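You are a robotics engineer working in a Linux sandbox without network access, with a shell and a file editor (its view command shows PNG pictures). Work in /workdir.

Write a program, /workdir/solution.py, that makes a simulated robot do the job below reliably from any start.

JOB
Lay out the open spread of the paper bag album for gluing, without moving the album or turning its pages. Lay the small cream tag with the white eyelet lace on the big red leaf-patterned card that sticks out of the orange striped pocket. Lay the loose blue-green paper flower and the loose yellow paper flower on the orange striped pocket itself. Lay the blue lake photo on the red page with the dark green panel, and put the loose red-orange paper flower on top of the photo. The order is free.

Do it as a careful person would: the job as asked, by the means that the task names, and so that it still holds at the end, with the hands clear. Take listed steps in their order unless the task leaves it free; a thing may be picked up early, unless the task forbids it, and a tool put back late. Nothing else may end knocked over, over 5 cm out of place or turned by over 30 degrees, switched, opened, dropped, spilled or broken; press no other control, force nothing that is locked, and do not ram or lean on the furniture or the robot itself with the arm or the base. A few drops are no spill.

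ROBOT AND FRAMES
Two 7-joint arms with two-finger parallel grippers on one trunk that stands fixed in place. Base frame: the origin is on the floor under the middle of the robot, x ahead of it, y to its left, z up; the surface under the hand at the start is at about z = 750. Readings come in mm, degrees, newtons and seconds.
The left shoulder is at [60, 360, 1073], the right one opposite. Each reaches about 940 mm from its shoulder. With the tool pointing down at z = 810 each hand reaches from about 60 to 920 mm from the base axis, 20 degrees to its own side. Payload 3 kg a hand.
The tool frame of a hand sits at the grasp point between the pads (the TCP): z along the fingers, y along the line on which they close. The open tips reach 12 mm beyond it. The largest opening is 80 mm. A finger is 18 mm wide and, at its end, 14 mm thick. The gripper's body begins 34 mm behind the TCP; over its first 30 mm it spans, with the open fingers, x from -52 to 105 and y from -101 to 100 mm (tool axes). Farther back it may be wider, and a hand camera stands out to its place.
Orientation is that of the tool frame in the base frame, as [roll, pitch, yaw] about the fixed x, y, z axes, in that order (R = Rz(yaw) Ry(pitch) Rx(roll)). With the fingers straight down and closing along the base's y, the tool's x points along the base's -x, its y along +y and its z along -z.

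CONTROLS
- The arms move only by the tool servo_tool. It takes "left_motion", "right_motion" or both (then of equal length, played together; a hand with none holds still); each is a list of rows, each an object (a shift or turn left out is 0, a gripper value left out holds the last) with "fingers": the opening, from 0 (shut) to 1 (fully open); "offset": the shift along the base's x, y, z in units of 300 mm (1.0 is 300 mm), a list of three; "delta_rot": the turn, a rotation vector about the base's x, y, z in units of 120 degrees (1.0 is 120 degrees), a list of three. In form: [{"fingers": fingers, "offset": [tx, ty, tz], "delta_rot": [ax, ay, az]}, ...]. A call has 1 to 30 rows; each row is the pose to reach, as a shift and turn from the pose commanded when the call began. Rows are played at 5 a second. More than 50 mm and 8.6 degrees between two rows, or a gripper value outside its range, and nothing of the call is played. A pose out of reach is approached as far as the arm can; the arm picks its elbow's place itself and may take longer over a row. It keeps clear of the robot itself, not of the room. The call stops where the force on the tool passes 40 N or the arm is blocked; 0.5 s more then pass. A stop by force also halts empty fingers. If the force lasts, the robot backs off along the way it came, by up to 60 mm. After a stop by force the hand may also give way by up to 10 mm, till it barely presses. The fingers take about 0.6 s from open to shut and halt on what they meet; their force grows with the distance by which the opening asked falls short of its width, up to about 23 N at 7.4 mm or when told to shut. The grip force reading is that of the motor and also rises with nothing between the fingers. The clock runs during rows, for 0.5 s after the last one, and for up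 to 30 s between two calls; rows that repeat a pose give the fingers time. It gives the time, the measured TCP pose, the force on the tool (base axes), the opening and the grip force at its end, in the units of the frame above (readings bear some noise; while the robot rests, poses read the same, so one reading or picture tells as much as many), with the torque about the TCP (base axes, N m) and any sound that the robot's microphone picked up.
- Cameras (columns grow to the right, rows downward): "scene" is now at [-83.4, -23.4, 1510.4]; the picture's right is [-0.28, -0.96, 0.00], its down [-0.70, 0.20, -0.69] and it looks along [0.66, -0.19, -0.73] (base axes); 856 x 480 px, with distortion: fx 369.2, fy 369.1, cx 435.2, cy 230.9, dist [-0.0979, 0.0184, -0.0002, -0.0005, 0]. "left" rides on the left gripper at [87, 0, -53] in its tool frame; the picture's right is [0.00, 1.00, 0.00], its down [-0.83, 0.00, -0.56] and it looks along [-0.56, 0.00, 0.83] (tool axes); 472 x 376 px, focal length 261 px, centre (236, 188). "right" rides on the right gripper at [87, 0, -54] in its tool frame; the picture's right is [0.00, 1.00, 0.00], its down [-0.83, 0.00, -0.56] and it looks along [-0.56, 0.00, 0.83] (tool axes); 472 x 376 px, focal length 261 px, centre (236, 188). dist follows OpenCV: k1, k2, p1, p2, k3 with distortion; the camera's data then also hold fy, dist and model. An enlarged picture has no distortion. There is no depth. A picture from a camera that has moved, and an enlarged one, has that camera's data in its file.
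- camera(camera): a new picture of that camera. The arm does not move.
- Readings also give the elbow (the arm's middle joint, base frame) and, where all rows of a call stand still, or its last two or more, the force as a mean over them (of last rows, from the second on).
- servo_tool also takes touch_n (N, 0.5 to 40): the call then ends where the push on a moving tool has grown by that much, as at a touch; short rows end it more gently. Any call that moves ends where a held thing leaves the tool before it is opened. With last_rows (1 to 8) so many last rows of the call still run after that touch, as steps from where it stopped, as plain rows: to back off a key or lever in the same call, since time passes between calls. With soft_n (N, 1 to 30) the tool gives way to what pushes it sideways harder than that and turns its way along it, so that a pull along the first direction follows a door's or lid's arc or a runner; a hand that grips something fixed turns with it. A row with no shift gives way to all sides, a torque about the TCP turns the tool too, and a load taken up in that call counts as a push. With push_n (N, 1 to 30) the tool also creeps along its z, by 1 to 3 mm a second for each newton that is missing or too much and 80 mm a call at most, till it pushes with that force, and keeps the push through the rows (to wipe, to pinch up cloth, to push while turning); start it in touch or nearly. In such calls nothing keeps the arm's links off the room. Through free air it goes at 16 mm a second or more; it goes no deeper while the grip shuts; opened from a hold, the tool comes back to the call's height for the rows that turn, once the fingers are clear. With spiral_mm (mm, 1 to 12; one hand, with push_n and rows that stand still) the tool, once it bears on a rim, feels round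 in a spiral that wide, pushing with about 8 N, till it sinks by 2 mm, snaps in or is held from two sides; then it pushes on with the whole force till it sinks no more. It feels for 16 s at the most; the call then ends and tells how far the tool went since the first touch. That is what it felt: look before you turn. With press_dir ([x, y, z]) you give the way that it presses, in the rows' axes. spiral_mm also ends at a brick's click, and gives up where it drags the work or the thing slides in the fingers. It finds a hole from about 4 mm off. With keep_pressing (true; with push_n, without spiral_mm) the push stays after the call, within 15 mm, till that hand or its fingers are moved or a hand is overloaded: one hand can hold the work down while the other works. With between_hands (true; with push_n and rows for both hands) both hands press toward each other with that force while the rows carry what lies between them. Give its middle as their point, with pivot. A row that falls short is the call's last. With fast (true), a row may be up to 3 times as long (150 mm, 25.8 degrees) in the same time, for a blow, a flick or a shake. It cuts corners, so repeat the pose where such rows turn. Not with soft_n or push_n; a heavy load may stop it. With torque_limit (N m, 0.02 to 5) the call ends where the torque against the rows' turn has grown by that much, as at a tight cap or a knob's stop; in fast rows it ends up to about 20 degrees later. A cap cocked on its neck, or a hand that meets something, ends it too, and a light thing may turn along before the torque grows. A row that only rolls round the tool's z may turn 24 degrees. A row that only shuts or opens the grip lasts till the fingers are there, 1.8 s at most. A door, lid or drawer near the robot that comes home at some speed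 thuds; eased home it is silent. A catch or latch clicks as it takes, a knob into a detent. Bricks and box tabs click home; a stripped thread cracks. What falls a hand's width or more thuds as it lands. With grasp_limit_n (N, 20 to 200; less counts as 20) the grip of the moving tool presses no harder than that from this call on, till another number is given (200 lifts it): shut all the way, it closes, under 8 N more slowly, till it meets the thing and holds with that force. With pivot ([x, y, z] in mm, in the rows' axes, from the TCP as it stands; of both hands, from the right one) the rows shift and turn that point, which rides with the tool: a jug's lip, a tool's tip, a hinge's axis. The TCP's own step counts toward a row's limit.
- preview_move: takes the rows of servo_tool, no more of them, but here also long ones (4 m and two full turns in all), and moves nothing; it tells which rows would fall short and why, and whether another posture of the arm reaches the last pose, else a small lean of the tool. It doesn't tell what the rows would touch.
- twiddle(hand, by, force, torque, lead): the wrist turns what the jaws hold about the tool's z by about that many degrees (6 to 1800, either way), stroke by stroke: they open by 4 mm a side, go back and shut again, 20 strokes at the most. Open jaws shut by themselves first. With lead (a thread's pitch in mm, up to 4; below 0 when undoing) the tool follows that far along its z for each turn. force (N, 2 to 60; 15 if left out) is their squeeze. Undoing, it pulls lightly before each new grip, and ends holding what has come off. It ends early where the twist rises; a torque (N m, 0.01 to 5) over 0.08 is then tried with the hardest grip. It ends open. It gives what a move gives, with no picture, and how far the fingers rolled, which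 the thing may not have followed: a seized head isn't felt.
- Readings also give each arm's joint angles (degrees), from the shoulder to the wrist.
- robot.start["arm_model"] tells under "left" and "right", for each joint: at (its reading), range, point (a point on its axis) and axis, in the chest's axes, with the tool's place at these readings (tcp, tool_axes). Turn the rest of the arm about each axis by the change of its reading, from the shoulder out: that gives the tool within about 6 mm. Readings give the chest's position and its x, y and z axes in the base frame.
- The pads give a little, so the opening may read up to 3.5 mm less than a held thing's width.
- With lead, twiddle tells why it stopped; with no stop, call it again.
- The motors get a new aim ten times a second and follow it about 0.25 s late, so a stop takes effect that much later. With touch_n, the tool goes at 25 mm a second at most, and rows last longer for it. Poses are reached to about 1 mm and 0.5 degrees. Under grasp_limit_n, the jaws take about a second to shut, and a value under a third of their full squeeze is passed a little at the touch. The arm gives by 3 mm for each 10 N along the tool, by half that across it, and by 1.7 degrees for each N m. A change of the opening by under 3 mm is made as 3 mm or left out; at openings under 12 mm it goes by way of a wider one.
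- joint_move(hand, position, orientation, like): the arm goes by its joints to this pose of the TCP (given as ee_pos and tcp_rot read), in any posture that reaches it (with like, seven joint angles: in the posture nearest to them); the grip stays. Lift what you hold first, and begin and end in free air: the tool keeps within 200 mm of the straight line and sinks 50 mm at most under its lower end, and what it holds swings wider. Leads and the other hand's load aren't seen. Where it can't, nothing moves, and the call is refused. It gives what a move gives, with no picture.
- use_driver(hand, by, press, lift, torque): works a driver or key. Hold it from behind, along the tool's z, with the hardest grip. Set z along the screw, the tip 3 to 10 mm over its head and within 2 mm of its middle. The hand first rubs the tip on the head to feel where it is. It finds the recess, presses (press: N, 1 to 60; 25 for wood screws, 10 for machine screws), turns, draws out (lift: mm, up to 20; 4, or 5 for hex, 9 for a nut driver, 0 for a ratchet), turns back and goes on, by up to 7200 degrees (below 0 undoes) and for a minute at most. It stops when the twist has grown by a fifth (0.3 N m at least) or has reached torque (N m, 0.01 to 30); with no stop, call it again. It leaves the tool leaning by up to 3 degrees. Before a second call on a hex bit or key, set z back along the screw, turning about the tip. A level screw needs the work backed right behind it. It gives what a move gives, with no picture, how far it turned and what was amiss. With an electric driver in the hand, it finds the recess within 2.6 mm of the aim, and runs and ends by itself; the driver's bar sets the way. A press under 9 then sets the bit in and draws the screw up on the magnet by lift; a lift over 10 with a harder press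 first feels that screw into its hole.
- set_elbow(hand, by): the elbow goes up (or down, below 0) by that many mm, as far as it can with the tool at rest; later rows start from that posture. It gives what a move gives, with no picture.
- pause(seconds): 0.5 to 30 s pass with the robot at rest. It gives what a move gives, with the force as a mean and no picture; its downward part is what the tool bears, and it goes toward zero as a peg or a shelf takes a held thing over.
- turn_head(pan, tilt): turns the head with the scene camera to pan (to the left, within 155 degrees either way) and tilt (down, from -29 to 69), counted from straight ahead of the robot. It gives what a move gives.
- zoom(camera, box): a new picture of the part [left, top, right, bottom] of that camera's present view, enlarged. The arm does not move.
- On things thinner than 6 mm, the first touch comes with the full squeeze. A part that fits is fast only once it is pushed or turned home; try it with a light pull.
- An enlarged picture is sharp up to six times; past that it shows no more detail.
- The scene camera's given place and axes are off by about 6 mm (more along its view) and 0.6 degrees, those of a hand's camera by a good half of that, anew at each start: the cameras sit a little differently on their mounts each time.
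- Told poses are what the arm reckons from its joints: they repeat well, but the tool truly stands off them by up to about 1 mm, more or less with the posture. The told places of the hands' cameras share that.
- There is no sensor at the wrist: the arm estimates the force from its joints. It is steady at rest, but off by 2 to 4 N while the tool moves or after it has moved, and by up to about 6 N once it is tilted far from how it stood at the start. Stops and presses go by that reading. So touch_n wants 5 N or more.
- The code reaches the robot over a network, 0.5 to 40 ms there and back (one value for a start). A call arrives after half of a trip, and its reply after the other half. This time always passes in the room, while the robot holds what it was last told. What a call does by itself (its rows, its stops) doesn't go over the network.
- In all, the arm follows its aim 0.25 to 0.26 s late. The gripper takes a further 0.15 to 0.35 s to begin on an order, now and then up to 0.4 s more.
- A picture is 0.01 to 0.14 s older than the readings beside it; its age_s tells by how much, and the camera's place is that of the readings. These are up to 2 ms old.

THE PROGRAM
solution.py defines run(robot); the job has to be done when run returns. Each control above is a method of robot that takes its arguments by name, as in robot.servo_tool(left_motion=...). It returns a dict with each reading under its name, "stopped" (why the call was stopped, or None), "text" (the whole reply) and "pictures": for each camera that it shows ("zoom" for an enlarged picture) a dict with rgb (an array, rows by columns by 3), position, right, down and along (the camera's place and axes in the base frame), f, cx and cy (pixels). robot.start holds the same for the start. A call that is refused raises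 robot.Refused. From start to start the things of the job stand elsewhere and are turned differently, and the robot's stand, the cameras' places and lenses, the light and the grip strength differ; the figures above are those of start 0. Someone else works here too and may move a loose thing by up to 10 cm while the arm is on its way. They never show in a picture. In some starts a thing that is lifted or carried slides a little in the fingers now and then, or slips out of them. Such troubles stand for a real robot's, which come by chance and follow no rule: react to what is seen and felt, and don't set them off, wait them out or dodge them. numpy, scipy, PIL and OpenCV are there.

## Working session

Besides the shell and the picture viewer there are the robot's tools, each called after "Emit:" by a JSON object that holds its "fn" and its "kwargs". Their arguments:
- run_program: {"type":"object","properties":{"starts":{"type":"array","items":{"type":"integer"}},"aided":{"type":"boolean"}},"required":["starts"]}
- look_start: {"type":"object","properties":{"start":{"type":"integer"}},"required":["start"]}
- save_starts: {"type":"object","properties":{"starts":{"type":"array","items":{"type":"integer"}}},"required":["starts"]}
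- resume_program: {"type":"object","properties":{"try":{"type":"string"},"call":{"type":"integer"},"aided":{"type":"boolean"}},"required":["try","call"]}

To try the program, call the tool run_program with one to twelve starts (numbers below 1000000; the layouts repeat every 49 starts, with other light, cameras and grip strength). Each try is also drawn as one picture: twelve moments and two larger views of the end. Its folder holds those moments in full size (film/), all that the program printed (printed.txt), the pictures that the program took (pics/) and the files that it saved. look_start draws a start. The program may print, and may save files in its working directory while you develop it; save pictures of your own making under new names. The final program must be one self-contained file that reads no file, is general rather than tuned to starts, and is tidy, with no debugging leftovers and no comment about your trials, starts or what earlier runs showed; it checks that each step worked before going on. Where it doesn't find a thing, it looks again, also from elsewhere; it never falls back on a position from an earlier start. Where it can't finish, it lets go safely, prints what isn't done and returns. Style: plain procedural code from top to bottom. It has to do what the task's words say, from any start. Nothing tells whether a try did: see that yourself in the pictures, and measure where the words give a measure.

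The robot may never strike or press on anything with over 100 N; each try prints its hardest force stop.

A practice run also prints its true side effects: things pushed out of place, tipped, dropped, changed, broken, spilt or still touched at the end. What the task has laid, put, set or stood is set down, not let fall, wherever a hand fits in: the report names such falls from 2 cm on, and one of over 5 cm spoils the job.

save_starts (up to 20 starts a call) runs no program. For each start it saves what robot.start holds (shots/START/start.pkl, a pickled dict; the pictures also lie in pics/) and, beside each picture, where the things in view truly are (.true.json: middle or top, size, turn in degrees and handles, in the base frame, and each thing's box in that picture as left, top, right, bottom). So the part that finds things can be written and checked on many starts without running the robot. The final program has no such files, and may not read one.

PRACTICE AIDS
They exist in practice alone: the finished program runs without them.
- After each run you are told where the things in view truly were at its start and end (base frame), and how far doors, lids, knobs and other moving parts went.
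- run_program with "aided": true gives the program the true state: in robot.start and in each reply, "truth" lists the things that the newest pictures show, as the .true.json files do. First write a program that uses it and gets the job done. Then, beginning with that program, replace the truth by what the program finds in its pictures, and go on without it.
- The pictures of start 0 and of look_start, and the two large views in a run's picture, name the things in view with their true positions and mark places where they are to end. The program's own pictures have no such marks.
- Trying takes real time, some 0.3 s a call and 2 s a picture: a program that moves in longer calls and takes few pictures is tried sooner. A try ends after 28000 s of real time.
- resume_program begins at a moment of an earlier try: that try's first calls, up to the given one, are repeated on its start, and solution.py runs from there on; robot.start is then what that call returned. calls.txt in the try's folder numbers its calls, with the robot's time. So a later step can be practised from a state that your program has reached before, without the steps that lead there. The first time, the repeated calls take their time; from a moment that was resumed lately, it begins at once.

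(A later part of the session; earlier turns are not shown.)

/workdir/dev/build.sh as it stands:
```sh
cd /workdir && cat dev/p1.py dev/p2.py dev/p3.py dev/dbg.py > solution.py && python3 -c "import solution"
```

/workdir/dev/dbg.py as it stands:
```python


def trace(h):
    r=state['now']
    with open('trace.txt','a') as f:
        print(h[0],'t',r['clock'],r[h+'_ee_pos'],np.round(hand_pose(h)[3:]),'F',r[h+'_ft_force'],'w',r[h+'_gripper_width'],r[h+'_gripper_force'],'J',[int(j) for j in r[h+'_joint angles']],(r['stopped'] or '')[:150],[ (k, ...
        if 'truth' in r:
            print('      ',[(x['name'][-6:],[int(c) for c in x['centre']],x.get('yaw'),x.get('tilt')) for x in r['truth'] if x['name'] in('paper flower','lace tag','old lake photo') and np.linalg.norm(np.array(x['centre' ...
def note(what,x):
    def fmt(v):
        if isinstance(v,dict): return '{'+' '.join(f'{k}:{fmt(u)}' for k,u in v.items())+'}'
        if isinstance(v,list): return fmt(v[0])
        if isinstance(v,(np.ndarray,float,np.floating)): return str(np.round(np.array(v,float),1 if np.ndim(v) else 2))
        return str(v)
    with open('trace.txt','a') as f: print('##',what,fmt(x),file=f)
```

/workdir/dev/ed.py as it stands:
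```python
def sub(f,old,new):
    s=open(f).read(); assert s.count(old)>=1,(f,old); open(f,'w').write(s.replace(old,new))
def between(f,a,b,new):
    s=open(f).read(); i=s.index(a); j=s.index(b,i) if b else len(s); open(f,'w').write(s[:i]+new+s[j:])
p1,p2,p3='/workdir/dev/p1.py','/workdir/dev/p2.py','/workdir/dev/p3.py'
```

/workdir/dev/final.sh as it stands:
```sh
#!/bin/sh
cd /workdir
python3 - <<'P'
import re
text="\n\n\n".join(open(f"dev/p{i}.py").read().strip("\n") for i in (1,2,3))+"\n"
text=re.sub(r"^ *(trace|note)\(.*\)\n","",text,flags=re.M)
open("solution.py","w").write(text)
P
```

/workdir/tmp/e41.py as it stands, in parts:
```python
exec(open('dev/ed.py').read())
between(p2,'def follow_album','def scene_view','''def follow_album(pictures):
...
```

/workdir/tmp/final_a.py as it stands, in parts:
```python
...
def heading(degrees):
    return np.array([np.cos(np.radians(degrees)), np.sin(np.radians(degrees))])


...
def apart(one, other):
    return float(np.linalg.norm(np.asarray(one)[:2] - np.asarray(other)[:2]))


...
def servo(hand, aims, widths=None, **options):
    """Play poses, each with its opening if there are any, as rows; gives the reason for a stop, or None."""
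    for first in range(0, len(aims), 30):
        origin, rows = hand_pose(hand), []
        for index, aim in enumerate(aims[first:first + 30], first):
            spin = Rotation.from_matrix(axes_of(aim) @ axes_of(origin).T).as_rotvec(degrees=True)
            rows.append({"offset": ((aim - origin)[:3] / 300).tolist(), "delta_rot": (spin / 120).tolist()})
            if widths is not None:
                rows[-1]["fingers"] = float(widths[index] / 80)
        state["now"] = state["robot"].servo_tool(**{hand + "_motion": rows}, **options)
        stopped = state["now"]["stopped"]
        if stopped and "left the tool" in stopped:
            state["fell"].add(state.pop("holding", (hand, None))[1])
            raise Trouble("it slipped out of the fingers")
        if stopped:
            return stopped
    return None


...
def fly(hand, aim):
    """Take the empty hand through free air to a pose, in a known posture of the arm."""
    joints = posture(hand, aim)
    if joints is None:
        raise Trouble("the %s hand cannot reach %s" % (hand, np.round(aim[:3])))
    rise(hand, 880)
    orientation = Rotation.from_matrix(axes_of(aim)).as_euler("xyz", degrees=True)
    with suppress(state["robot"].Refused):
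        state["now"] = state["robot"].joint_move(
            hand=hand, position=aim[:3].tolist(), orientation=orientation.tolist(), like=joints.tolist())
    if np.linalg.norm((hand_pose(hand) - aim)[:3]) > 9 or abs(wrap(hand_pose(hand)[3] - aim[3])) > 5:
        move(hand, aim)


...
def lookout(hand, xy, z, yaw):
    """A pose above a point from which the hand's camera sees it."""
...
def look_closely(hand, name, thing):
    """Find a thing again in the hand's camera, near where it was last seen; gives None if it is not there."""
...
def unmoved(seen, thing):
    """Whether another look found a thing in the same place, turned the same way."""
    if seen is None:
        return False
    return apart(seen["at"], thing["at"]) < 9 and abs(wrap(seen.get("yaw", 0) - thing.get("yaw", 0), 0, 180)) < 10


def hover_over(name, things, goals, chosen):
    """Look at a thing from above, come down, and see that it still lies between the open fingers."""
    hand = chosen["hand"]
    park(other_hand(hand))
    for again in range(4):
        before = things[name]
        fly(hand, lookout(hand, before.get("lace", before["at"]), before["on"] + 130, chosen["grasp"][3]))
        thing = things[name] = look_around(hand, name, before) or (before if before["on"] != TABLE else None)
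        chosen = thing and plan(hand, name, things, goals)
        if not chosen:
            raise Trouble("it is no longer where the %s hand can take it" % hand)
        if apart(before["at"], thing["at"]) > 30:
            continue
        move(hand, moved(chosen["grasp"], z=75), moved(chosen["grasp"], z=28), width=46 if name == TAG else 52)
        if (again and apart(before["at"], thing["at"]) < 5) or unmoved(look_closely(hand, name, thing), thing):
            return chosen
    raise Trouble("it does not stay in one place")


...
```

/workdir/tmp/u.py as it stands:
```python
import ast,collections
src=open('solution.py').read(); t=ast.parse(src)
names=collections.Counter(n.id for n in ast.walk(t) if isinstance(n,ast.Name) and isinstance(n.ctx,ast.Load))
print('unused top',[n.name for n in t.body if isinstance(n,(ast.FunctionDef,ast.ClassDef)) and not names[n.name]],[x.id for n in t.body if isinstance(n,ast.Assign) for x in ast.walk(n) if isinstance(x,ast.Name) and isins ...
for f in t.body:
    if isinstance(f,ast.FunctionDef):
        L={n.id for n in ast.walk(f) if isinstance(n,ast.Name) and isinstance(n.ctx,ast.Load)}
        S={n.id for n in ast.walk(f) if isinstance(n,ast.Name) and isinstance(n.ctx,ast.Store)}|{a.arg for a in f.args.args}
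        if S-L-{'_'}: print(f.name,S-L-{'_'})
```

View /workdir/tmp/s.png

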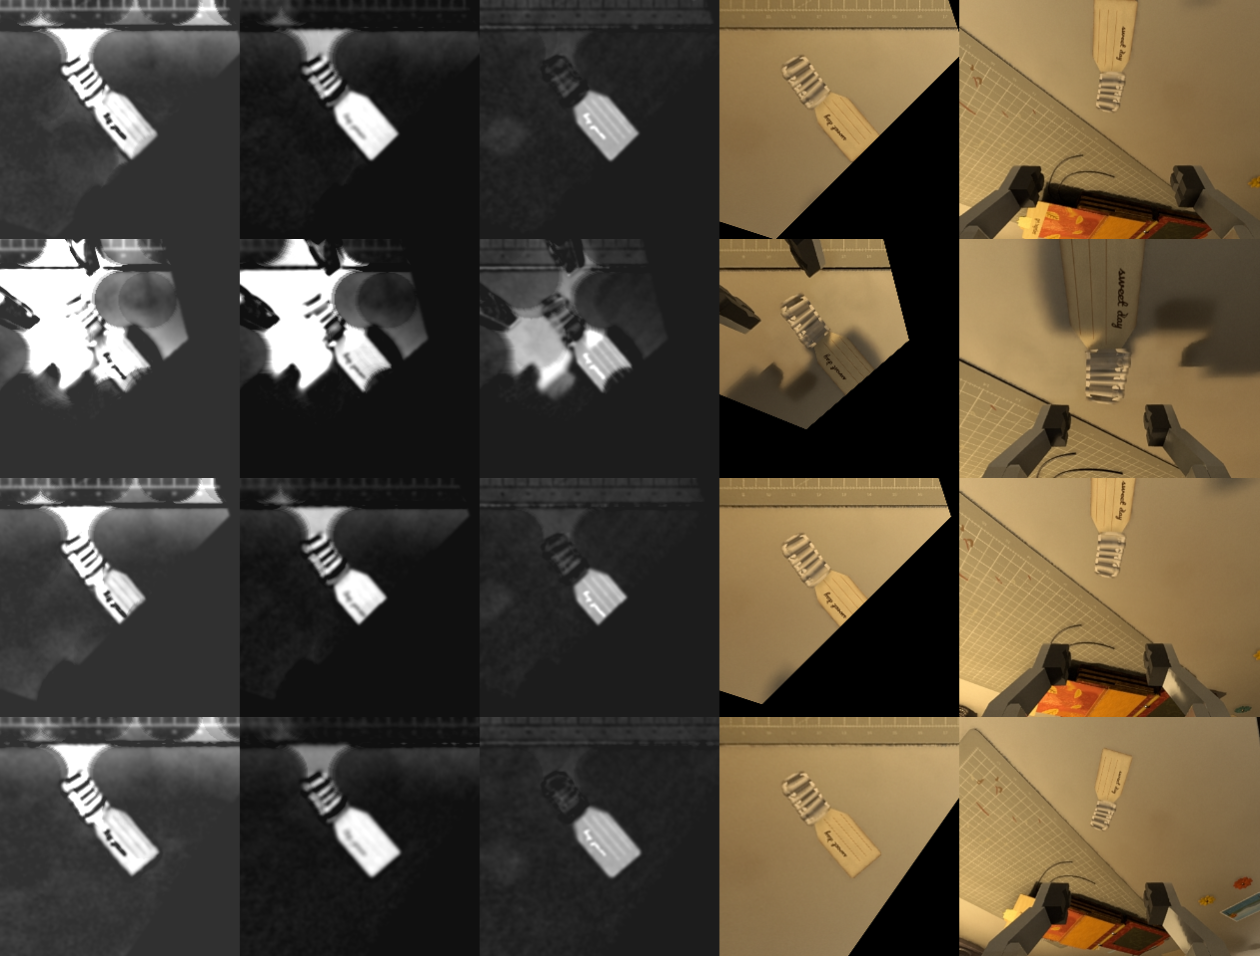

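```bash
cd /workdir; cat > tmp/e42.py <<'EOF'
exec(open('dev/ed.py').read())
sub(p3,'''        before = things[name]
        fly(hand, lookout(hand, before.get("lace", before["at"]), before["on"] + 130, chosen["grasp"][3]))
''','''        before, yaw = things[name], chosen["grasp"][3]
        # The camera sees little of what lies behind the fingers, so they stand over the rear part of the tag.
        rear = min(before["at"], before.get("lace", before["at"]), key=lambda xy: xy @ heading(yaw))
        fly(hand, lookout(hand, rear, before["on"] + 130, yaw))
''')
sub(p3,'''        if (again and apart(before["at"], thing["at"]) < 5) or unmoved(look_closely(hand, name, thing), thing):''',
'''        if apart(before["at"], thing["at"]) < 5 * again or unmoved(look_closely(hand, name, thing), thing):''')
EOF
python3 tmp/e42.py; sh dev/build.sh; python3 -c "import solution"; grep -h "^## plan" runs/0[23]*/trace.txt | python3 -c "
import sys,re
import numpy as np
n=0
for l in sys.stdin:
    A=[np.array([float(x) for x in m.split()]) for m in re.findall(r'\[([^\]]*)\]',l)]
    if A[1][2]>850:
        n+=1
        if A[1][3]>100: print(l.strip())
print(n)"
```

```text
## plan {hand:right grasp:[430.  -20.1 763.  107.1  -0.    0. ] release:[ 880.7 -105.2  897.4  197.2   19.1    5.9] cost:52.0}
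## plan {hand:right grasp:[ 525.2 -101.8  763.   423.4    0.     0. ] release:[ 877.1 -107.   897.4  197.2   19.1    5.9] cost:52.0}
106
```

Emit:
{"fn": "run_program", "kwargs": {"starts": [32,81], "aided": true}}

```text
start 32: the program ran to its end; ended at 319 s after 196 calls; force stops 0; side effects: none; picture: runs/036_start32/film.png
truly, at the start (base frame, mm): paper flower middle [632.0, 226.0, 752.0], turned -173.0 degrees; striped album page middle [810.0, -83.0, 782.0], turned to -0.0 degrees (shut 0.0, open 180.0); lace tag middle [545.0, -329.0, 751.0], turned 41.0 degrees; floral pull-out card middle [854.0, -162.0, 784.0], turned -66.0 degrees; old lake photo middle [446.0, 114.0, 750.0], turned 20.0 degrees; red album page middle [744.0, 63.0, 766.0], turned to 180.5 degrees (shut 0.0, open 180.0); paper flower middle [518.0, 26.0, 752.0], turned -22.0 degrees; paper flower middle [437.0, 9.0, 752.0], turned -176.0 degrees; eyelet lace middle [585.0, -292.0, 754.0], its own corners [[574.0, -320.0, 759.0], [614.0, -289.0, 754.0], [598.0, -264.0, 755.0], [553.0, -298.0, 757.0]], 72% lying open; album tie middle [743.0, 181.0, 752.0]; journal card middle [735.0, 79.0, 766.0], turned 114.0 degrees; album tie middle [762.0, 173.0, 752.0]; chipboard card middle [695.0, 295.0, 750.0], turned -87.0 degrees; album cover middle [742.0, 63.0, 756.0], turned to 180.5 degrees (shut 0.0, open 180.0); chipboard card middle [790.0, 300.0, 750.0], turned -94.0 degrees; album tie middle [759.0, -207.0, 753.0]
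truly, at the end (base frame, mm): paper flower middle [826.0, -61.0, 790.0], turned 165.0 degrees; striped album page middle [810.0, -83.0, 782.0], turned to -0.0 degrees (shut 0.0, open 180.0); lace tag middle [841.0, -157.0, 785.0], turned -175.0 degrees; floral pull-out card middle [854.0, -162.0, 784.0], turned -66.0 degrees; old lake photo middle [735.0, 54.0, 769.0], turned -66.0 degrees; red album page middle [744.0, 63.0, 766.0], turned to 180.5 degrees (shut 0.0, open 180.0); paper flower middle [775.0, -83.0, 790.0], turned -52.0 degrees; paper flower middle [734.0, 54.0, 772.0], turned 176.0 degrees; colored pencil middle [485.0, 684.0, 753.0], turned -117.0 degrees; colored pencil middle [498.0, 751.0, 753.0], turned -103.0 degrees; rubber stamp middle [675.0, -525.0, 764.0], turned -84.0 degrees; colored pencil middle [506.0, 794.0, 753.0], turned -97.0 degrees; torn blotted tag middle [678.0, 565.0, 750.0], turned -76.0 degrees; chipboard tag middle [685.0, 430.0, 750.0], turned -2.0 degrees; embosser crank middle [697.0, -790.0, 867.0], turned to 0.0 degrees (shut 0.0, open 1800.0); rubber stamp middle [735.0, -522.0, 764.0], turned -95.0 degrees
truly, parts that move: striped album page turns from 0 (shut) to 180 (open) degrees: -0 at the start, -0 to -0 on the way, -0 at the end; red album page turns from 0 (shut) to 180 (open) degrees: 180.5 at the start, 180.5 to 180.5 on the way, 180.5 at the end; album cover turns from 0 (shut) to 180 (open) degrees: 180.5 at the start, 179.9 to 180.5 on the way, 180.5 at the end; embosser crank turns from 0 (shut) to 1800 (open) degrees: 0 at the start, 0 to 0 on the way, 0 at the end; olive album page turns from 0 (shut) to 180 (open) degrees: -0 at the start, -0 to -0 on the way, -0 at the end; brown album page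 turns from 0 (shut) to 180 (open) degrees: -0 at the start, -0 to -0 on the way, -0 at the end
yellow flower: it slipped out of the fingers
red-orange flower: it slipped out of the fingers
All five things lie in their places.

start 81: the program ran to its end; ended at 360 s after 218 calls; force stops 0; side effects: none; picture: runs/036_start81/film.png
truly, at the start (base frame, mm): paper flower middle [632.0, 226.0, 752.0], turned -173.0 degrees; striped album page middle [810.0, -83.0, 782.0], turned to -0.0 degrees (shut 0.0, open 180.0); lace tag middle [545.0, -329.0, 751.0], turned 41.0 degrees; floral pull-out card middle [854.0, -161.0, 784.0], turned -66.0 degrees; old lake photo middle [446.0, 114.0, 750.0], turned 20.0 degrees; red album page middle [744.0, 63.0, 766.0], turned to 180.5 degrees (shut 0.0, open 180.0); paper flower middle [518.0, 26.0, 752.0], turned -22.0 degrees; paper flower middle [437.0, 9.0, 752.0], turned -176.0 degrees; eyelet lace middle [585.0, -292.0, 754.0], its own corners [[574.0, -320.0, 759.0], [614.0, -289.0, 754.0], [598.0, -264.0, 755.0], [553.0, -298.0, 757.0]], 72% lying open; chipboard card middle [695.0, 295.0, 750.0], turned -87.0 degrees; album tie middle [743.0, 181.0, 752.0]; chipboard tag middle [685.0, 430.0, 750.0], turned -2.0 degrees; album tie middle [762.0, 174.0, 752.0]; chipboard card middle [790.0, 300.0, 750.0], turned -94.0 degrees; journal card middle [735.0, 80.0, 766.0], turned 114.0 degrees; album tie middle [759.0, -207.0, 753.0]
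truly, at the end (base frame, mm): paper flower middle [824.0, -63.0, 790.0], turned 165.0 degrees; striped album page middle [810.0, -82.0, 782.0], turned to -0.0 degrees (shut 0.0, open 180.0); lace tag middle [838.0, -151.0, 786.0], turned -175.0 degrees; floral pull-out card middle [854.0, -161.0, 784.0], turned -66.0 degrees; old lake photo middle [737.0, 54.0, 769.0], turned -66.0 degrees; red album page middle [744.0, 63.0, 766.0], turned to 180.5 degrees (shut 0.0, open 180.0); paper flower middle [776.0, -84.0, 790.0], turned -42.0 degrees; paper flower middle [736.0, 54.0, 772.0], turned 179.0 degrees; colored pencil middle [485.0, 684.0, 753.0], turned -117.0 degrees; colored pencil middle [498.0, 751.0, 753.0], turned -103.0 degrees; rubber stamp middle [675.0, -525.0, 764.0], turned -84.0 degrees; colored pencil middle [505.0, 795.0, 753.0], turned -97.0 degrees; torn blotted tag middle [678.0, 565.0, 750.0], turned -76.0 degrees; chipboard tag middle [685.0, 430.0, 750.0], turned -2.0 degrees; embosser crank middle [698.0, -790.0, 867.0], turned to 0.0 degrees (shut 0.0, open 1800.0); rubber stamp middle [735.0, -522.0, 764.0], turned -95.0 degrees
truly, parts that move: striped album page turns from 0 (shut) to 180 (open) degrees: -0 at the start, -0 to -0 on the way, -0 at the end; red album page turns from 0 (shut) to 180 (open) degrees: 180.5 at the start, 180.5 to 180.5 on the way, 180.5 at the end; embosser crank turns from 0 (shut) to 1800 (open) degrees: 0 at the start, 0 to 0 on the way, 0 at the end; album cover turns from 0 (shut) to 180 (open) degrees: 180.5 at the start, 180.5 to 180.5 on the way, 180.5 at the end; olive album page turns from 0 (shut) to 180 (open) degrees: -0 at the start, -0 to -0 on the way, -0 at the end; brown album page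 turns from 0 (shut) to 180 (open) degrees: -0 at the start, -0 to -0 on the way, -0 at the end
blue-green flower: it slipped out of the fingers
photo: it slipped out of the fingers
All five things lie in their places.
```

```bash
cd /workdir; for r in 32 81; do echo == $r; grep "^## plan\|^## look {tag" runs/036_start$r/trace.txt | head -7 | cut -c1-200; done; sed -n '/^## plan/,$p' runs/036_start32/trace.txt | head -32 | cut -c1-190
```

```text
== 32
## plan {hand:right grasp:[ 585.5 -294.1  763.   405.     0.     0. ] release:[ 847.4 -153.9  895.7  194.7    4.8    1.3] cost:25.0}
## look {tag:{at:[ 545.8 -327.5] yaw:221.19 lace:[ 585.6 -291. ] score:1029.25 neat:True}}
## look {tag:None}
## look {tag:{at:[ 545.8 -327.7] yaw:220.6 lace:[ 585.7 -291.3] score:1029.25 neat:True}}
## plan {hand:right grasp:[629.6 222.9 763.4  45.7   4.2   4.3] release:[821.6 -64.3 804.4  21.2   9.3   3.6] cost:22.0}
## plan {hand:right grasp:[516.3  27.1 762.5  40.3   0.    0. ] release:[776.5 -84.3 802.   21.    0.    0. ] cost:0.0}
## plan {hand:right grasp:[594.2  -6.7 762.5  33.5   0.    0. ] release:[776.5 -84.3 802.   21.    0.    0. ] cost:0.0}
== 81
## plan {hand:right grasp:[ 579.7 -298.1  763.   400.6    0.     0. ] release:[ 848.2 -154.2  896.4  194.6    9.7    2.5] cost:30.0}
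## look {tag:{at:[ 545.6 -328.8] yaw:220.6 lace:[ 585.5 -292.3] score:1053.55 neat:True}}
## look {tag:None}
## look {tag:{at:[ 545.1 -329.4] yaw:221.01 lace:[ 584.9 -292.8] score:1038.75 neat:True}}
## plan {hand:right grasp:[628.3 225.7 764.1  45.9   8.4   8.6] release:[822.1 -64.7 804.4  21.2   9.3   3.6] cost:34.0}
## plan {hand:right grasp:[627.8 226.5 764.1  45.9   8.3   8.6] release:[822.1 -64.7 804.4  21.2   9.3   3.6] cost:34.0}
## plan {hand:right grasp:[513.1  26.2 762.5  40.4   0.    0. ] release:[776.2 -85.2 802.   21.    0.    0. ] cost:0.0}
## plan {hand:right grasp:[ 585.5 -294.1  763.   405.     0.     0. ] release:[ 847.4 -153.9  895.7  194.7    4.8    1.3] cost:25.0}
r t 40.0 [544.1, -328.9, 880.2] [45. -0. -0.] F [1.1, 0.5, 1.5] w 80.0 0.1 J [3, 8, 0, 140, 0, 31, -40]  
       [('ce tag', [545, -329, 751], 41.0, 0)]
## look {tag:{at:[ 545.8 -327.5] yaw:221.19 lace:[ 585.6 -291. ] score:1029.25 neat:True}}
r t 41.9 [585.0, -291.4, 790.7] [41.  0.  0.] F [2.4, 1.1, 1.0] w 46.0 0.0 J [6, 26, 1, 130, 0, 22, -33]  
       [('ce tag', [545, -329, 751], 41.0, 0)]
## look {tag:None}
r t 43.4 [585.1, -291.3, 880.2] [42.  0.  0.] F [1.1, 0.5, -0.1] w 46.0 0.1 J [5, 14, 1, 131, 0, 33, -34]  
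       []
r t 44.5 [545.6, -328.3, 880.2] [41.  0. -0.] F [1.8, 1.2, -0.6] w 46.0 0.1 J [3, 8, 0, 140, 0, 30, -36]  
       [('ce tag', [545, -329, 751], 41.0, 0)]
## look {tag:{at:[ 545.8 -327.7] yaw:220.6 lace:[ 585.7 -291.3] score:1029.25 neat:True}}
r t 46.3 [586.1, -290.7, 790.3] [41. -0. -0.] F [1.3, 1.5, 1.0] w 46.0 0.0 J [6, 26, 1, 129, -1, 23, -32]  
       [('ce tag', [545, -329, 751], 41.0, 0)]
r t 47.4 [586.1, -291.2, 771.0] [41. -0.  0.] F [0.4, 1.4, 1.6] w 46.0 0.1 J [5, 29, 1, 129, -1, 21, -32]  
       [('ce tag', [545, -329, 751], 41.0, 0)]
r t 52.6 [585.6, -291.7, 761.7] [40.  0. -0.] F [1.6, -0.1, 2.1] w 46.0 0.1 J [6, 31, 0, 129, -1, 19, -31] stopped in row 23 (right hand): the force on the tool changed by as much as was ask
       [('ce tag', [545, -329, 751], 41.0, 0)]
r t 53.4 [585.5, -291.5, 762.8] [40.  0. -0.] F [1.4, 0.2, 1.7] w 46.0 0.0 J [6, 30, 0, 129, -1, 19, -31]  
       [('ce tag', [545, -329, 751], 41.0, 0)]
r t 54.9 [585.4, -291.6, 762.8] [41.  0.  0.] F [1.4, 0.7, 1.8] w 1.8 29.1 J [5, 30, 1, 129, -1, 19, -32]  
       [('ce tag', [545, -329, 751], 40.0, 0)]
r t 57.8 [585.3, -291.4, 897.8] [40.  0.  0.] F [0.9, 1.4, -0.1] w 1.8 28.7 J [5, 12, 2, 131, 0, 36, -32]  
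       [('ce tag', [569, -307, 851], 27.0, 76)]
r t 63.8 [847.6, -153.5, 898.1] [194.   5.   1.] F [1.8, 1.4, -0.1] w 1.8 29.1 J [3, 64, 24, 47, -24, 66, -172]  
       [('ce tag', [861, -152, 852], 102.0, 90)]
r t 68.2 [786.1, -169.7, 802.1] [195.   5.   1.] F [1.7, 0.2, 0.5] w 1.8 28.9 J [-3, 57, 23, 76, -27, 46, -166]  
       [('ce tag', [840, -158, 789], -173.0, 5)]
r t 69.5 [786.1, -169.7, 802.1] [195.   5.   1.] F [1.7, 0.2, 0.3] w 39.8 0.0 J [-3, 57, 23, 76, -27, 46, -166]  
       [('ce tag', [842, -157, 785], -175.0, 1)]
r t 70.6 [786.2, -169.8, 832.5] [195.   5.   1.] F [1.5, 1.9, -0.3] w 39.8 0.1 J [-3, 53, 24, 77, -26, 49, -167]  
       [('ce tag', [842, -157, 785], -175.0, 1)]
```

```bash
cd /workdir; sh dev/final.sh; awk 'length>120' solution.py; python3 tmp/u.py; python3 -c "import solution"; grep -n "trace\|note(\|open(\|truth" solution.py; cp solution.py tmp/final_b.py
```

```text
unused top ['run'] []
```

Emit:
{"fn": "run_program", "kwargs": {"starts": [35,36,37,38,39]}}

```text
start 35: the program ran to its end; ended at 293 s after 165 calls; force stops 0; side effects: none; picture: runs/037_start35/film.png
truly, at the start (base frame, mm): paper flower middle [554.0, 245.0, 752.0], turned 106.0 degrees; striped album page middle [860.0, 17.0, 782.0], turned to -0.0 degrees (shut 0.0, open 180.0); lace tag middle [561.0, -94.0, 751.0], turned -76.0 degrees; floral pull-out card middle [904.0, -62.0, 784.0], turned -66.0 degrees; old lake photo middle [572.0, 429.0, 750.0], turned 122.0 degrees; red album page middle [794.0, 163.0, 766.0], turned to 180.5 degrees (shut 0.0, open 180.0); paper flower middle [659.0, -319.0, 752.0], turned -154.0 degrees; paper flower middle [440.0, 24.0, 752.0], turned 105.0 degrees; eyelet lace middle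 [576.0, -146.0, 754.0], its own corners [[556.0, -123.0, 759.0], [565.0, -173.0, 754.0], [595.0, -170.0, 755.0], [585.0, -115.0, 757.0]], 72% lying open; chipboard card middle [745.0, 395.0, 750.0], turned -87.0 degrees; album tie middle [809.0, -107.0, 753.0]; album tie middle [828.0, -130.0, 753.0]; album tie middle [793.0, 281.0, 752.0]; journal card middle [785.0, 179.0, 766.0], turned 114.0 degrees; album tie middle [812.0, 273.0, 752.0]; grid craft mat middle [859.0, -129.0, 751.0], turned -90.0 degrees
truly, at the end (base frame, mm): paper flower middle [862.0, 53.0, 790.0], turned 118.0 degrees; striped album page middle [860.0, 17.0, 782.0], turned to -0.0 degrees (shut 0.0, open 180.0); lace tag middle [871.0, -64.0, 785.0], turned -153.0 degrees; floral pull-out card middle [904.0, -61.0, 784.0], turned -66.0 degrees; old lake photo middle [787.0, 161.0, 769.0], turned 114.0 degrees; red album page middle [794.0, 163.0, 766.0], turned to 180.5 degrees (shut 0.0, open 180.0); paper flower middle [801.0, 5.0, 790.0], turned -131.0 degrees; paper flower middle [787.0, 161.0, 772.0], turned 144.0 degrees; colored pencil middle [535.0, 784.0, 753.0], turned -117.0 degrees; chipboard offcut middle [542.0, -798.0, 752.0], turned -42.0 degrees; chipboard offcut middle [540.0, -800.0, 750.0], turned -78.0 degrees; embosser crank middle [747.0, -690.0, 867.0], turned to 0.0 degrees (shut 0.0, open 1800.0); chipboard offcut middle [552.0, -808.0, 751.0], turned -112.0 degrees; rubber stamp middle [725.0, -425.0, 764.0], turned -84.0 degrees; chipboard tag middle [735.0, 530.0, 750.0], turned -2.0 degrees; colored pencil middle [548.0, 851.0, 753.0], turned -103.0 degrees
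truly, parts that move: striped album page turns from 0 (shut) to 180 (open) degrees: -0 at the start, -0 to -0 on the way, -0 at the end; red album page turns from 0 (shut) to 180 (open) degrees: 180.5 at the start, 180.5 to 180.5 on the way, 180.5 at the end; olive album page turns from 0 (shut) to 180 (open) degrees: -0 at the start, -0 to -0 on the way, -0 at the end; brown album page turns from 0 (shut) to 180 (open) degrees: -0 at the start, -0 to -0 on the way, -0 at the end; embosser crank turns from 0 (shut) to 1800 (open) degrees: 0 at the start, 0 to 0 on the way, 0 at the end; album cover turns from 0 (shut) to 180 (open) degrees: 180.5 at the start, 179.6 to 180.5 on the way, 180.5 at the end
All five things lie in their places.

start 36: the program ran to its end; ended at 284 s after 166 calls; force stops 0; side effects: none; picture: runs/037_start36/film.png
truly, at the start (base frame, mm): paper flower middle [632.0, 257.0, 752.0], turned -85.0 degrees; striped album page middle [810.0, -33.0, 782.0], turned to -0.0 degrees (shut 0.0, open 180.0); lace tag middle [463.0, -297.0, 751.0], turned 65.0 degrees; floral pull-out card middle [854.0, -112.0, 784.0], turned -66.0 degrees; old lake photo middle [405.0, 244.0, 750.0], turned -70.0 degrees; red album page middle [744.0, 113.0, 766.0], turned to 180.5 degrees (shut 0.0, open 180.0); paper flower middle [501.0, 88.0, 752.0], turned -125.0 degrees; paper flower middle [406.0, -102.0, 752.0], turned -15.0 degrees; eyelet lace middle [484.0, -248.0, 754.0], its own corners [[485.0, -277.0, 759.0], [509.0, -233.0, 754.0], [484.0, -217.0, 755.0], [458.0, -266.0, 757.0]], 72% lying open; chipboard card middle [695.0, 345.0, 750.0], turned -87.0 degrees; album tie middle [743.0, 231.0, 752.0]; album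 tie middle [762.0, 223.0, 752.0]; album tie middle [759.0, -157.0, 753.0]; journal card middle [735.0, 129.0, 766.0], turned 114.0 degrees; chipboard tag middle [685.0, 480.0, 750.0], turned -2.0 degrees; chipboard card middle [790.0, 350.0, 750.0], turned -94.0 degrees
truly, at the end (base frame, mm): paper flower middle [826.0, -15.0, 790.0], turned -76.0 degrees; striped album page middle [810.0, -33.0, 782.0], turned to -0.0 degrees (shut 0.0, open 180.0); lace tag middle [839.0, -101.0, 786.0], turned -161.0 degrees; floral pull-out card middle [854.0, -111.0, 784.0], turned -66.0 degrees; old lake photo middle [740.0, 108.0, 769.0], turned -67.0 degrees; red album page middle [744.0, 113.0, 766.0], turned to 180.5 degrees (shut 0.0, open 180.0); paper flower middle [777.0, -35.0, 790.0], turned -150.0 degrees; paper flower middle [740.0, 107.0, 772.0], turned 37.0 degrees; colored pencil middle [485.0, 734.0, 753.0], turned -117.0 degrees; rubber stamp middle [675.0, -475.0, 764.0], turned -84.0 degrees; colored pencil middle [498.0, 801.0, 753.0], turned -103.0 degrees; embosser crank middle [697.0, -740.0, 867.0], turned to 0.0 degrees (shut 0.0, open 1800.0); torn blotted tag middle [678.0, 615.0, 750.0], turned -76.0 degrees; chipboard tag middle [685.0, 480.0, 750.0], turned -2.0 degrees; colored pencil middle [506.0, 844.0, 753.0], turned -97.0 degrees; chipboard offcut middle [492.0, -848.0, 752.0], turned -42.0 degrees
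truly, parts that move: striped album page turns from 0 (shut) to 180 (open) degrees: -0 at the start, -0 to -0 on the way, -0 at the end; red album page turns from 0 (shut) to 180 (open) degrees: 180.5 at the start, 180.5 to 180.5 on the way, 180.5 at the end; embosser crank turns from 0 (shut) to 1800 (open) degrees: 0 at the start, 0 to 0 on the way, 0 at the end; album cover turns from 0 (shut) to 180 (open) degrees: 180.5 at the start, 179.2 to 180.5 on the way, 180.5 at the end; olive album page turns from 0 (shut) to 180 (open) degrees: -0 at the start, -0 to -0 on the way, -0 at the end; brown album page turns from 0 (shut) to 180 (open) degrees: -0 at the start, -0 to -0 on the way, -0 at the end
All five things lie in their places.

start 37: the program ran to its end; ended at 267 s after 154 calls; force stops 0; side effects: none; picture: runs/037_start37/film.png
truly, at the start (base frame, mm): paper flower middle [486.0, 124.0, 752.0], turned -175.0 degrees; striped album page middle [810.0, -33.0, 782.0], turned to -0.0 degrees (shut 0.0, open 180.0); lace tag middle [448.0, -283.0, 751.0], turned -179.0 degrees; floral pull-out card middle [854.0, -112.0, 784.0], turned -66.0 degrees; old lake photo middle [559.0, 352.0, 750.0], turned 121.0 degrees; red album page middle [744.0, 113.0, 766.0], turned to 180.5 degrees (shut 0.0, open 180.0); paper flower middle [502.0, 9.0, 752.0], turned 112.0 degrees; paper flower middle [454.0, -85.0, 752.0], turned 149.0 degrees; chipboard card middle [695.0, 345.0, 750.0], turned -87.0 degrees; album tie middle [743.0, 231.0, 752.0]; journal card middle [735.0, 129.0, 766.0], turned 114.0 degrees; album tie middle [762.0, 223.0, 752.0]; album cover middle [742.0, 113.0, 756.0], turned to 180.5 degrees (shut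 0.0, open 180.0); chipboard tag middle [685.0, 480.0, 750.0], turned -2.0 degrees; album tie middle [759.0, -157.0, 753.0]; eyelet lace middle [394.0, -287.0, 754.0], its own corners [[420.0, -272.0, 759.0], [370.0, -271.0, 754.0], [366.0, -300.0, 755.0], [422.0, -302.0, 757.0]], 72% lying open
truly, at the end (base frame, mm): paper flower middle [825.0, -12.0, 790.0], turned 162.0 degrees; striped album page middle [810.0, -33.0, 782.0], turned to -0.0 degrees (shut 0.0, open 180.0); lace tag middle [836.0, -98.0, 786.0], turned -164.0 degrees; floral pull-out card middle [854.0, -111.0, 784.0], turned -66.0 degrees; old lake photo middle [734.0, 107.0, 769.0], turned 113.0 degrees; red album page middle [744.0, 113.0, 766.0], turned to 180.5 degrees (shut 0.0, open 180.0); paper flower middle [780.0, -31.0, 790.0], turned 97.0 degrees; paper flower middle [733.0, 108.0, 772.0], turned -164.0 degrees; colored pencil middle [485.0, 734.0, 753.0], turned -117.0 degrees; rubber stamp middle [675.0, -475.0, 764.0], turned -84.0 degrees; colored pencil middle [498.0, 801.0, 753.0], turned -103.0 degrees; embosser crank middle [697.0, -740.0, 867.0], turned to 0.0 degrees (shut 0.0, open 1800.0); torn blotted tag middle [678.0, 615.0, 750.0], turned -76.0 degrees; chipboard tag middle [685.0, 480.0, 750.0], turned -2.0 degrees; colored pencil middle [506.0, 844.0, 753.0], turned -97.0 degrees; chipboard offcut middle [492.0, -848.0, 752.0], turned -42.0 degrees
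truly, parts that move: striped album page turns from 0 (shut) to 180 (open) degrees: -0 at the start, -0 to -0 on the way, -0 at the end; red album page turns from 0 (shut) to 180 (open) degrees: 180.5 at the start, 180.5 to 180.5 on the way, 180.5 at the end; album cover turns from 0 (shut) to 180 (open) degrees: 180.5 at the start, 180 to 180.5 on the way, 180.5 at the end; embosser crank turns from 0 (shut) to 1800 (open) degrees: 0 at the start, 0 to 0 on the way, 0 at the end; olive album page turns from 0 (shut) to 180 (open) degrees: -0 at the start, -0 to -0 on the way, -0 at the end; brown album page turns from 0 (shut) to 180 (open) degrees: -0 at the start, -0 to -0 on the way, -0 at the end
All five things lie in their places.

start 38: the program ran to its end; ended at 271 s after 162 calls; force stops 0; side effects: none; picture: runs/037_start38/film.png
truly, at the start (base frame, mm): paper flower middle [608.0, -180.0, 752.0], turned 161.0 degrees; striped album page middle [860.0, -33.0, 782.0], turned to -0.0 degrees (shut 0.0, open 180.0); lace tag middle [495.0, -473.0, 751.0], turned 34.0 degrees; floral pull-out card middle [904.0, -111.0, 784.0], turned -66.0 degrees; old lake photo middle [502.0, 80.0, 750.0], turned 158.0 degrees; red album page middle [794.0, 113.0, 766.0], turned to 180.5 degrees (shut 0.0, open 180.0); paper flower middle [644.0, -108.0, 752.0], turned -108.0 degrees; paper flower middle [488.0, -191.0, 752.0], turned 94.0 degrees; eyelet lace middle [539.0, -441.0, 754.0], its own corners [[524.0, -467.0, 759.0], [568.0, -442.0, 754.0], [555.0, -415.0, 755.0], [507.0, -443.0, 757.0]], 73% lying open; journal card middle [785.0, 130.0, 766.0], turned 114.0 degrees; album cover middle [792.0, 113.0, 756.0], turned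 to 180.5 degrees (shut 0.0, open 180.0); album tie middle [793.0, 231.0, 752.0]; album tie middle [812.0, 224.0, 752.0]; rubber stamp middle [725.0, -475.0, 764.0], turned -84.0 degrees; chipboard card middle [745.0, 345.0, 750.0], turned -87.0 degrees; olive album page middle [857.0, -33.0, 773.0], turned to -0.0 degrees (shut 0.0, open 180.0)
truly, at the end (base frame, mm): paper flower middle [849.0, -24.0, 790.0], turned 167.0 degrees; striped album page middle [860.0, -33.0, 782.0], turned to -0.0 degrees (shut 0.0, open 180.0); lace tag middle [878.0, -120.0, 785.0], turned -173.0 degrees; floral pull-out card middle [904.0, -111.0, 784.0], turned -66.0 degrees; old lake photo middle [786.0, 109.0, 769.0], turned 114.0 degrees; red album page middle [794.0, 113.0, 766.0], turned to 180.5 degrees (shut 0.0, open 180.0); paper flower middle [800.0, -44.0, 790.0], turned -109.0 degrees; paper flower middle [787.0, 110.0, 772.0], turned 144.0 degrees; colored pencil middle [535.0, 734.0, 753.0], turned -117.0 degrees; colored pencil middle [548.0, 801.0, 753.0], turned -103.0 degrees; rubber stamp middle [725.0, -475.0, 764.0], turned -84.0 degrees; embosser crank middle [748.0, -740.0, 867.0], turned to 0.0 degrees (shut 0.0, open 1800.0); chipboard offcut middle [542.0, -848.0, 752.0], turned -42.0 degrees; torn blotted tag middle [728.0, 615.0, 750.0], turned -76.0 degrees; chipboard offcut middle [540.0, -850.0, 750.0], turned -78.0 degrees; colored pencil middle [555.0, 845.0, 753.0], turned -97.0 degrees
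truly, parts that move: striped album page turns from 0 (shut) to 180 (open) degrees: -0 at the start, -0 to -0 on the way, -0 at the end; red album page turns from 0 (shut) to 180 (open) degrees: 180.5 at the start, 180.5 to 180.5 on the way, 180.5 at the end; album cover turns from 0 (shut) to 180 (open) degrees: 180.5 at the start, 179.6 to 180.5 on the way, 180.5 at the end; olive album page turns from 0 (shut) to 180 (open) degrees: -0 at the start, -0 to -0 on the way, -0 at the end; embosser crank turns from 0 (shut) to 1800 (open) degrees: 0 at the start, 0 to 0 on the way, 0 at the end; brown album page turns from 0 (shut) to 180 (open) degrees: -0 at the start, -0 to -0 on the way, -0 at the end; embosser bed slides from 0 (shut) to 188 (open) mm: 0 at the start, 0 to 0 on the way, 0 at the end; embosser pressure plate turns from 0 (shut) to 105 (open) degrees: -0 at the start, -0 to -0 on the way, -0 at the end
blue-green flower: it slipped out of the fingers
All five things lie in their places.

start 39: the program ran to its end; ended at 278 s after 164 calls; force stops 1, the hardest at 40 N; side effects: none; picture: runs/037_start39/film.png
truly, at the start (base frame, mm): paper flower middle [554.0, 45.0, 752.0], turned 138.0 degrees; striped album page middle [760.0, -33.0, 782.0], turned to -0.0 degrees (shut 0.0, open 180.0); lace tag middle [543.0, -427.0, 751.0], turned -139.0 degrees; floral pull-out card middle [804.0, -112.0, 784.0], turned -66.0 degrees; old lake photo middle [424.0, 308.0, 750.0], turned 125.0 degrees; red album page middle [694.0, 113.0, 766.0], turned to 180.5 degrees (shut 0.0, open 180.0); paper flower middle [410.0, -86.0, 752.0], turned 59.0 degrees; paper flower middle [488.0, 87.0, 752.0], turned -97.0 degrees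; chipboard card middle [645.0, 345.0, 750.0], turned -87.0 degrees; album tie middle [693.0, 231.0, 752.0]; album tie middle [712.0, 223.0, 752.0]; journal card middle [685.0, 129.0, 766.0], turned 114.0 degrees; chipboard card middle [740.0, 350.0, 750.0], turned -94.0 degrees; chipboard tag middle [635.0, 480.0, 750.0], turned -2.0 degrees; album cover middle [692.0, 113.0, 756.0], turned to 180.5 degrees (shut 0.0, open 180.0); album tie middle [709.0, -157.0, 753.0]
truly, at the end (base frame, mm): paper flower middle [779.0, -12.0, 790.0], turned 169.0 degrees; striped album page middle [760.0, -33.0, 782.0], turned to -0.0 degrees (shut 0.0, open 180.0); lace tag middle [786.0, -96.0, 786.0], turned -156.0 degrees; floral pull-out card middle [804.0, -111.0, 784.0], turned -66.0 degrees; old lake photo middle [691.0, 112.0, 769.0], turned 113.0 degrees; red album page middle [694.0, 113.0, 766.0], turned to 180.5 degrees (shut 0.0, open 180.0); paper flower middle [735.0, -29.0, 790.0], turned 47.0 degrees; paper flower middle [694.0, 113.0, 772.0], turned -107.0 degrees; colored pencil middle [435.0, 734.0, 753.0], turned -117.0 degrees; rubber stamp middle [625.0, -475.0, 764.0], turned -84.0 degrees; embosser crank middle [647.0, -740.0, 867.0], turned to 0.0 degrees (shut 0.0, open 1800.0); torn blotted tag middle [628.0, 615.0, 750.0], turned -76.0 degrees; chipboard tag middle [635.0, 480.0, 750.0], turned -2.0 degrees; colored pencil middle [448.0, 801.0, 753.0], turned -103.0 degrees; rubber stamp middle [685.0, -472.0, 764.0], turned -95.0 degrees; colored pencil middle [456.0, 844.0, 753.0], turned -97.0 degrees
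truly, parts that move: striped album page turns from 0 (shut) to 180 (open) degrees: -0 at the start, -0 to -0 on the way, -0 at the end; red album page turns from 0 (shut) to 180 (open) degrees: 180.5 at the start, 180.5 to 180.5 on the way, 180.5 at the end; album cover turns from 0 (shut) to 180 (open) degrees: 180.5 at the start, 180.5 to 180.5 on the way, 180.5 at the end; embosser crank turns from 0 (shut) to 1800 (open) degrees: 0 at the start, 0 to 0 on the way, 0 at the end; olive album page turns from 0 (shut) to 180 (open) degrees: -0 at the start, -0 to -0 on the way, -0 at the end; brown album page turns from 0 (shut) to 180 (open) degrees: -0 at the start, -0 to -0 on the way, -0 at the end; embosser pressure plate turns from 0 (shut) to 105 (open) degrees: -0 at the start, -0 to -0 on the way, -0 at the end; embosser bed slides from 0 (shut) to 188 (open) mm: 0 at the start, 0 to 0 on the way, 0 at the end
All five things lie in their places.
```

```bash
cd /workdir; cat runs/037_start39/calls.txt | tr '\n' ';' | sed 's/servo_tool/s/g; s/joint_move/J/g; s/ s / /g'; cat dev/judge.py | head -40
```

```text
1 1.8 J;2 3.5 J;3 4.6 turn_head;4 4.6 camera;5 4.6 zoom;6 4.6 zoom;7 4.7 zoom;8 7.7 J;9 7.7 camera;10 11.0 J;11 14.6 J;12 14.6 camera;13 19.6 J;14 19.6 camera;15 23.1 J;16 26.7 J;17 26.7 camera;18 31.7 J;19 31.7 camera;20 35.4 J;21 35.4 zoom;22 35.4 zoom;23 35.4 zoom;24 38.7 J;25 38.7 camera;26 40.9 s;27 40.9 camera;28 42.1 s;29 47.1 s;30 47.9 s;31 49.4 s;32 52.3 s;33 57.8 s;34 62.1 s;35 63.2 s;36 64.3 s;37 65.3 s;38 68.1 J;39 68.1 zoom;40 68.1 zoom;41 68.1 zoom;42 71.7 J;43 71.7 camera;44 73.1 s;45 73.1 camera;46 74.2 s;47 78.7 s;48 79.4 s;49 81.1 s;50 82.8 s;51 85.8 s;52 86.7 s;53 88.7 s;54 89.8 s;55 90.9 s;56 92.0 s;57 95.3 J;58 95.3 zoom;59 95.3 zoom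;60 95.3 zoom;61 99.2 J;62 99.2 camera;63 100.5 s;64 100.5 camera;65 101.7 s;66 106.3 s;67 107.1 s;68 108.8 s;69 110.5 s;70 114.4 s;71 115.3 s;72 117.2 s;73 118.1 s;74 119.2 s;75 120.2 s;76 123.1 J;77 123.1 zoom;78 123.2 zoom;79 123.2 zoom;80 127.0 J;81 127.0 camera;82 128.4 s;83 128.4 camera;84 129.6 s;85 133.8 s;86 134.5 s;87 136.2 s;88 137.3 s;89 140.0 s;90 140.9 s;91 142.8 s;92 143.7 s;93 144.8 s;94 146.2 s;95 149.0 J;96 149.0 zoom;97 149.1 zoom;98 149.1 zoom;99 153.2 J;100 153.3 camera;101 158.4 J;102 158.4 camera;103 159.8 s;104 159.8 camera;105 160.7 s;106 163.8 s;107 164.7 s;108 171.2 s;109 177.7 s;110 179.7 s;111 180.8 s;112 182.1 s;113 182.1 camera;114 185.4 s;115 185.5 camera;116 186.4 s;117 190.3 s;118 191.3 s;119 194.8 s;120 195.9 s;121 197.2 s;122 197.2 camera;123 200.0 J;124 202.2 s;125 207.1 s;126 211.2 s;127 215.3 s;128 216.4 s;129 217.8 s;130 217.8 camera;131 219.7 s;132 222.4 set_elbow;133 227.9 s;134 229.1 s;135 233.3 s;136 234.0 s;137 238.1 s;138 241.8 s;139 244.1 s;140 245.4 s;141 247.7 s;142 250.7 J;143 250.7 zoom;144 250.8 zoom;145 250.8 zoom;146 254.3 J;147 254.3 camera;148 255.7 s;149 255.7 camera;150 256.9 s;151 260.8 s;152 261.5 s;153 263.1 s;154 264.6 s;155 268.5 s;156 269.4 s;157 271.1 s;158 272.0 s;159 273.1 s;160 274.2 s;161 277.7 J;162 277.7 zoom;163 277.8 zoom;164 277.8 zoom;"""Judge aided runs from the last truths in their traces (place on the album, height)."""
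import sys,glob,re,ast,numpy as np
for d in sorted(glob.glob('/workdir/runs/'+sys.argv[1]+'*')):
    T=open(d+'/trace.txt').read()
    print(d.split('/')[-1], 'stops',T.count('passed its limit'),'looks None',T.count(':None}'),'cal',T.count('## camera error'),'surveys',T.count('## survey'),open(d+'/printed.txt').read().replace('All five things lie in their places.','OK').replace('\n','; ')[:300])
```

View /workdir/runs/037_start39/film.png

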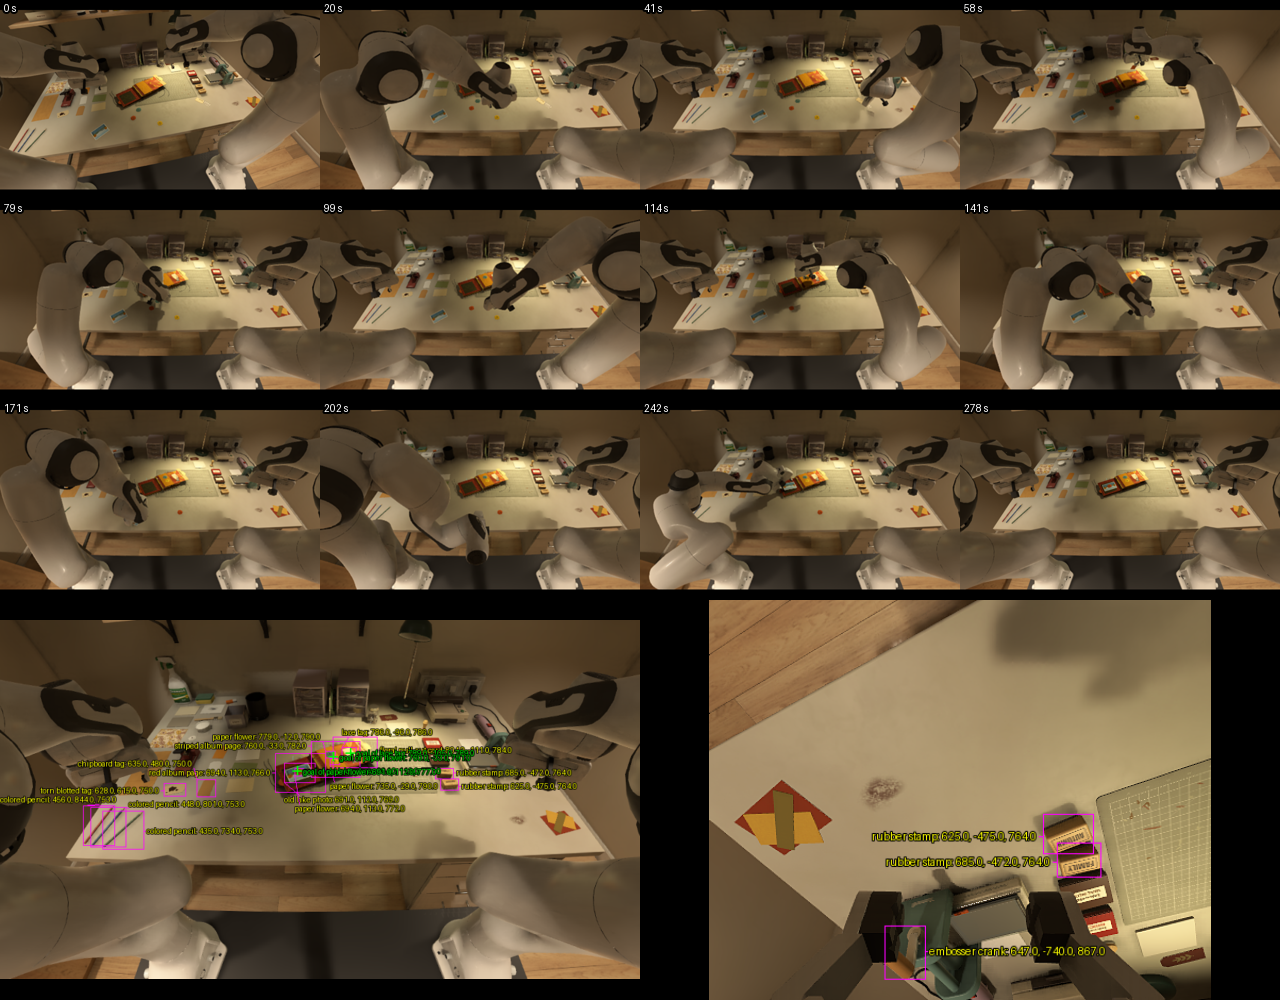

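```bash
cd /workdir; sh dev/build.sh
```

```text
(no output)
```

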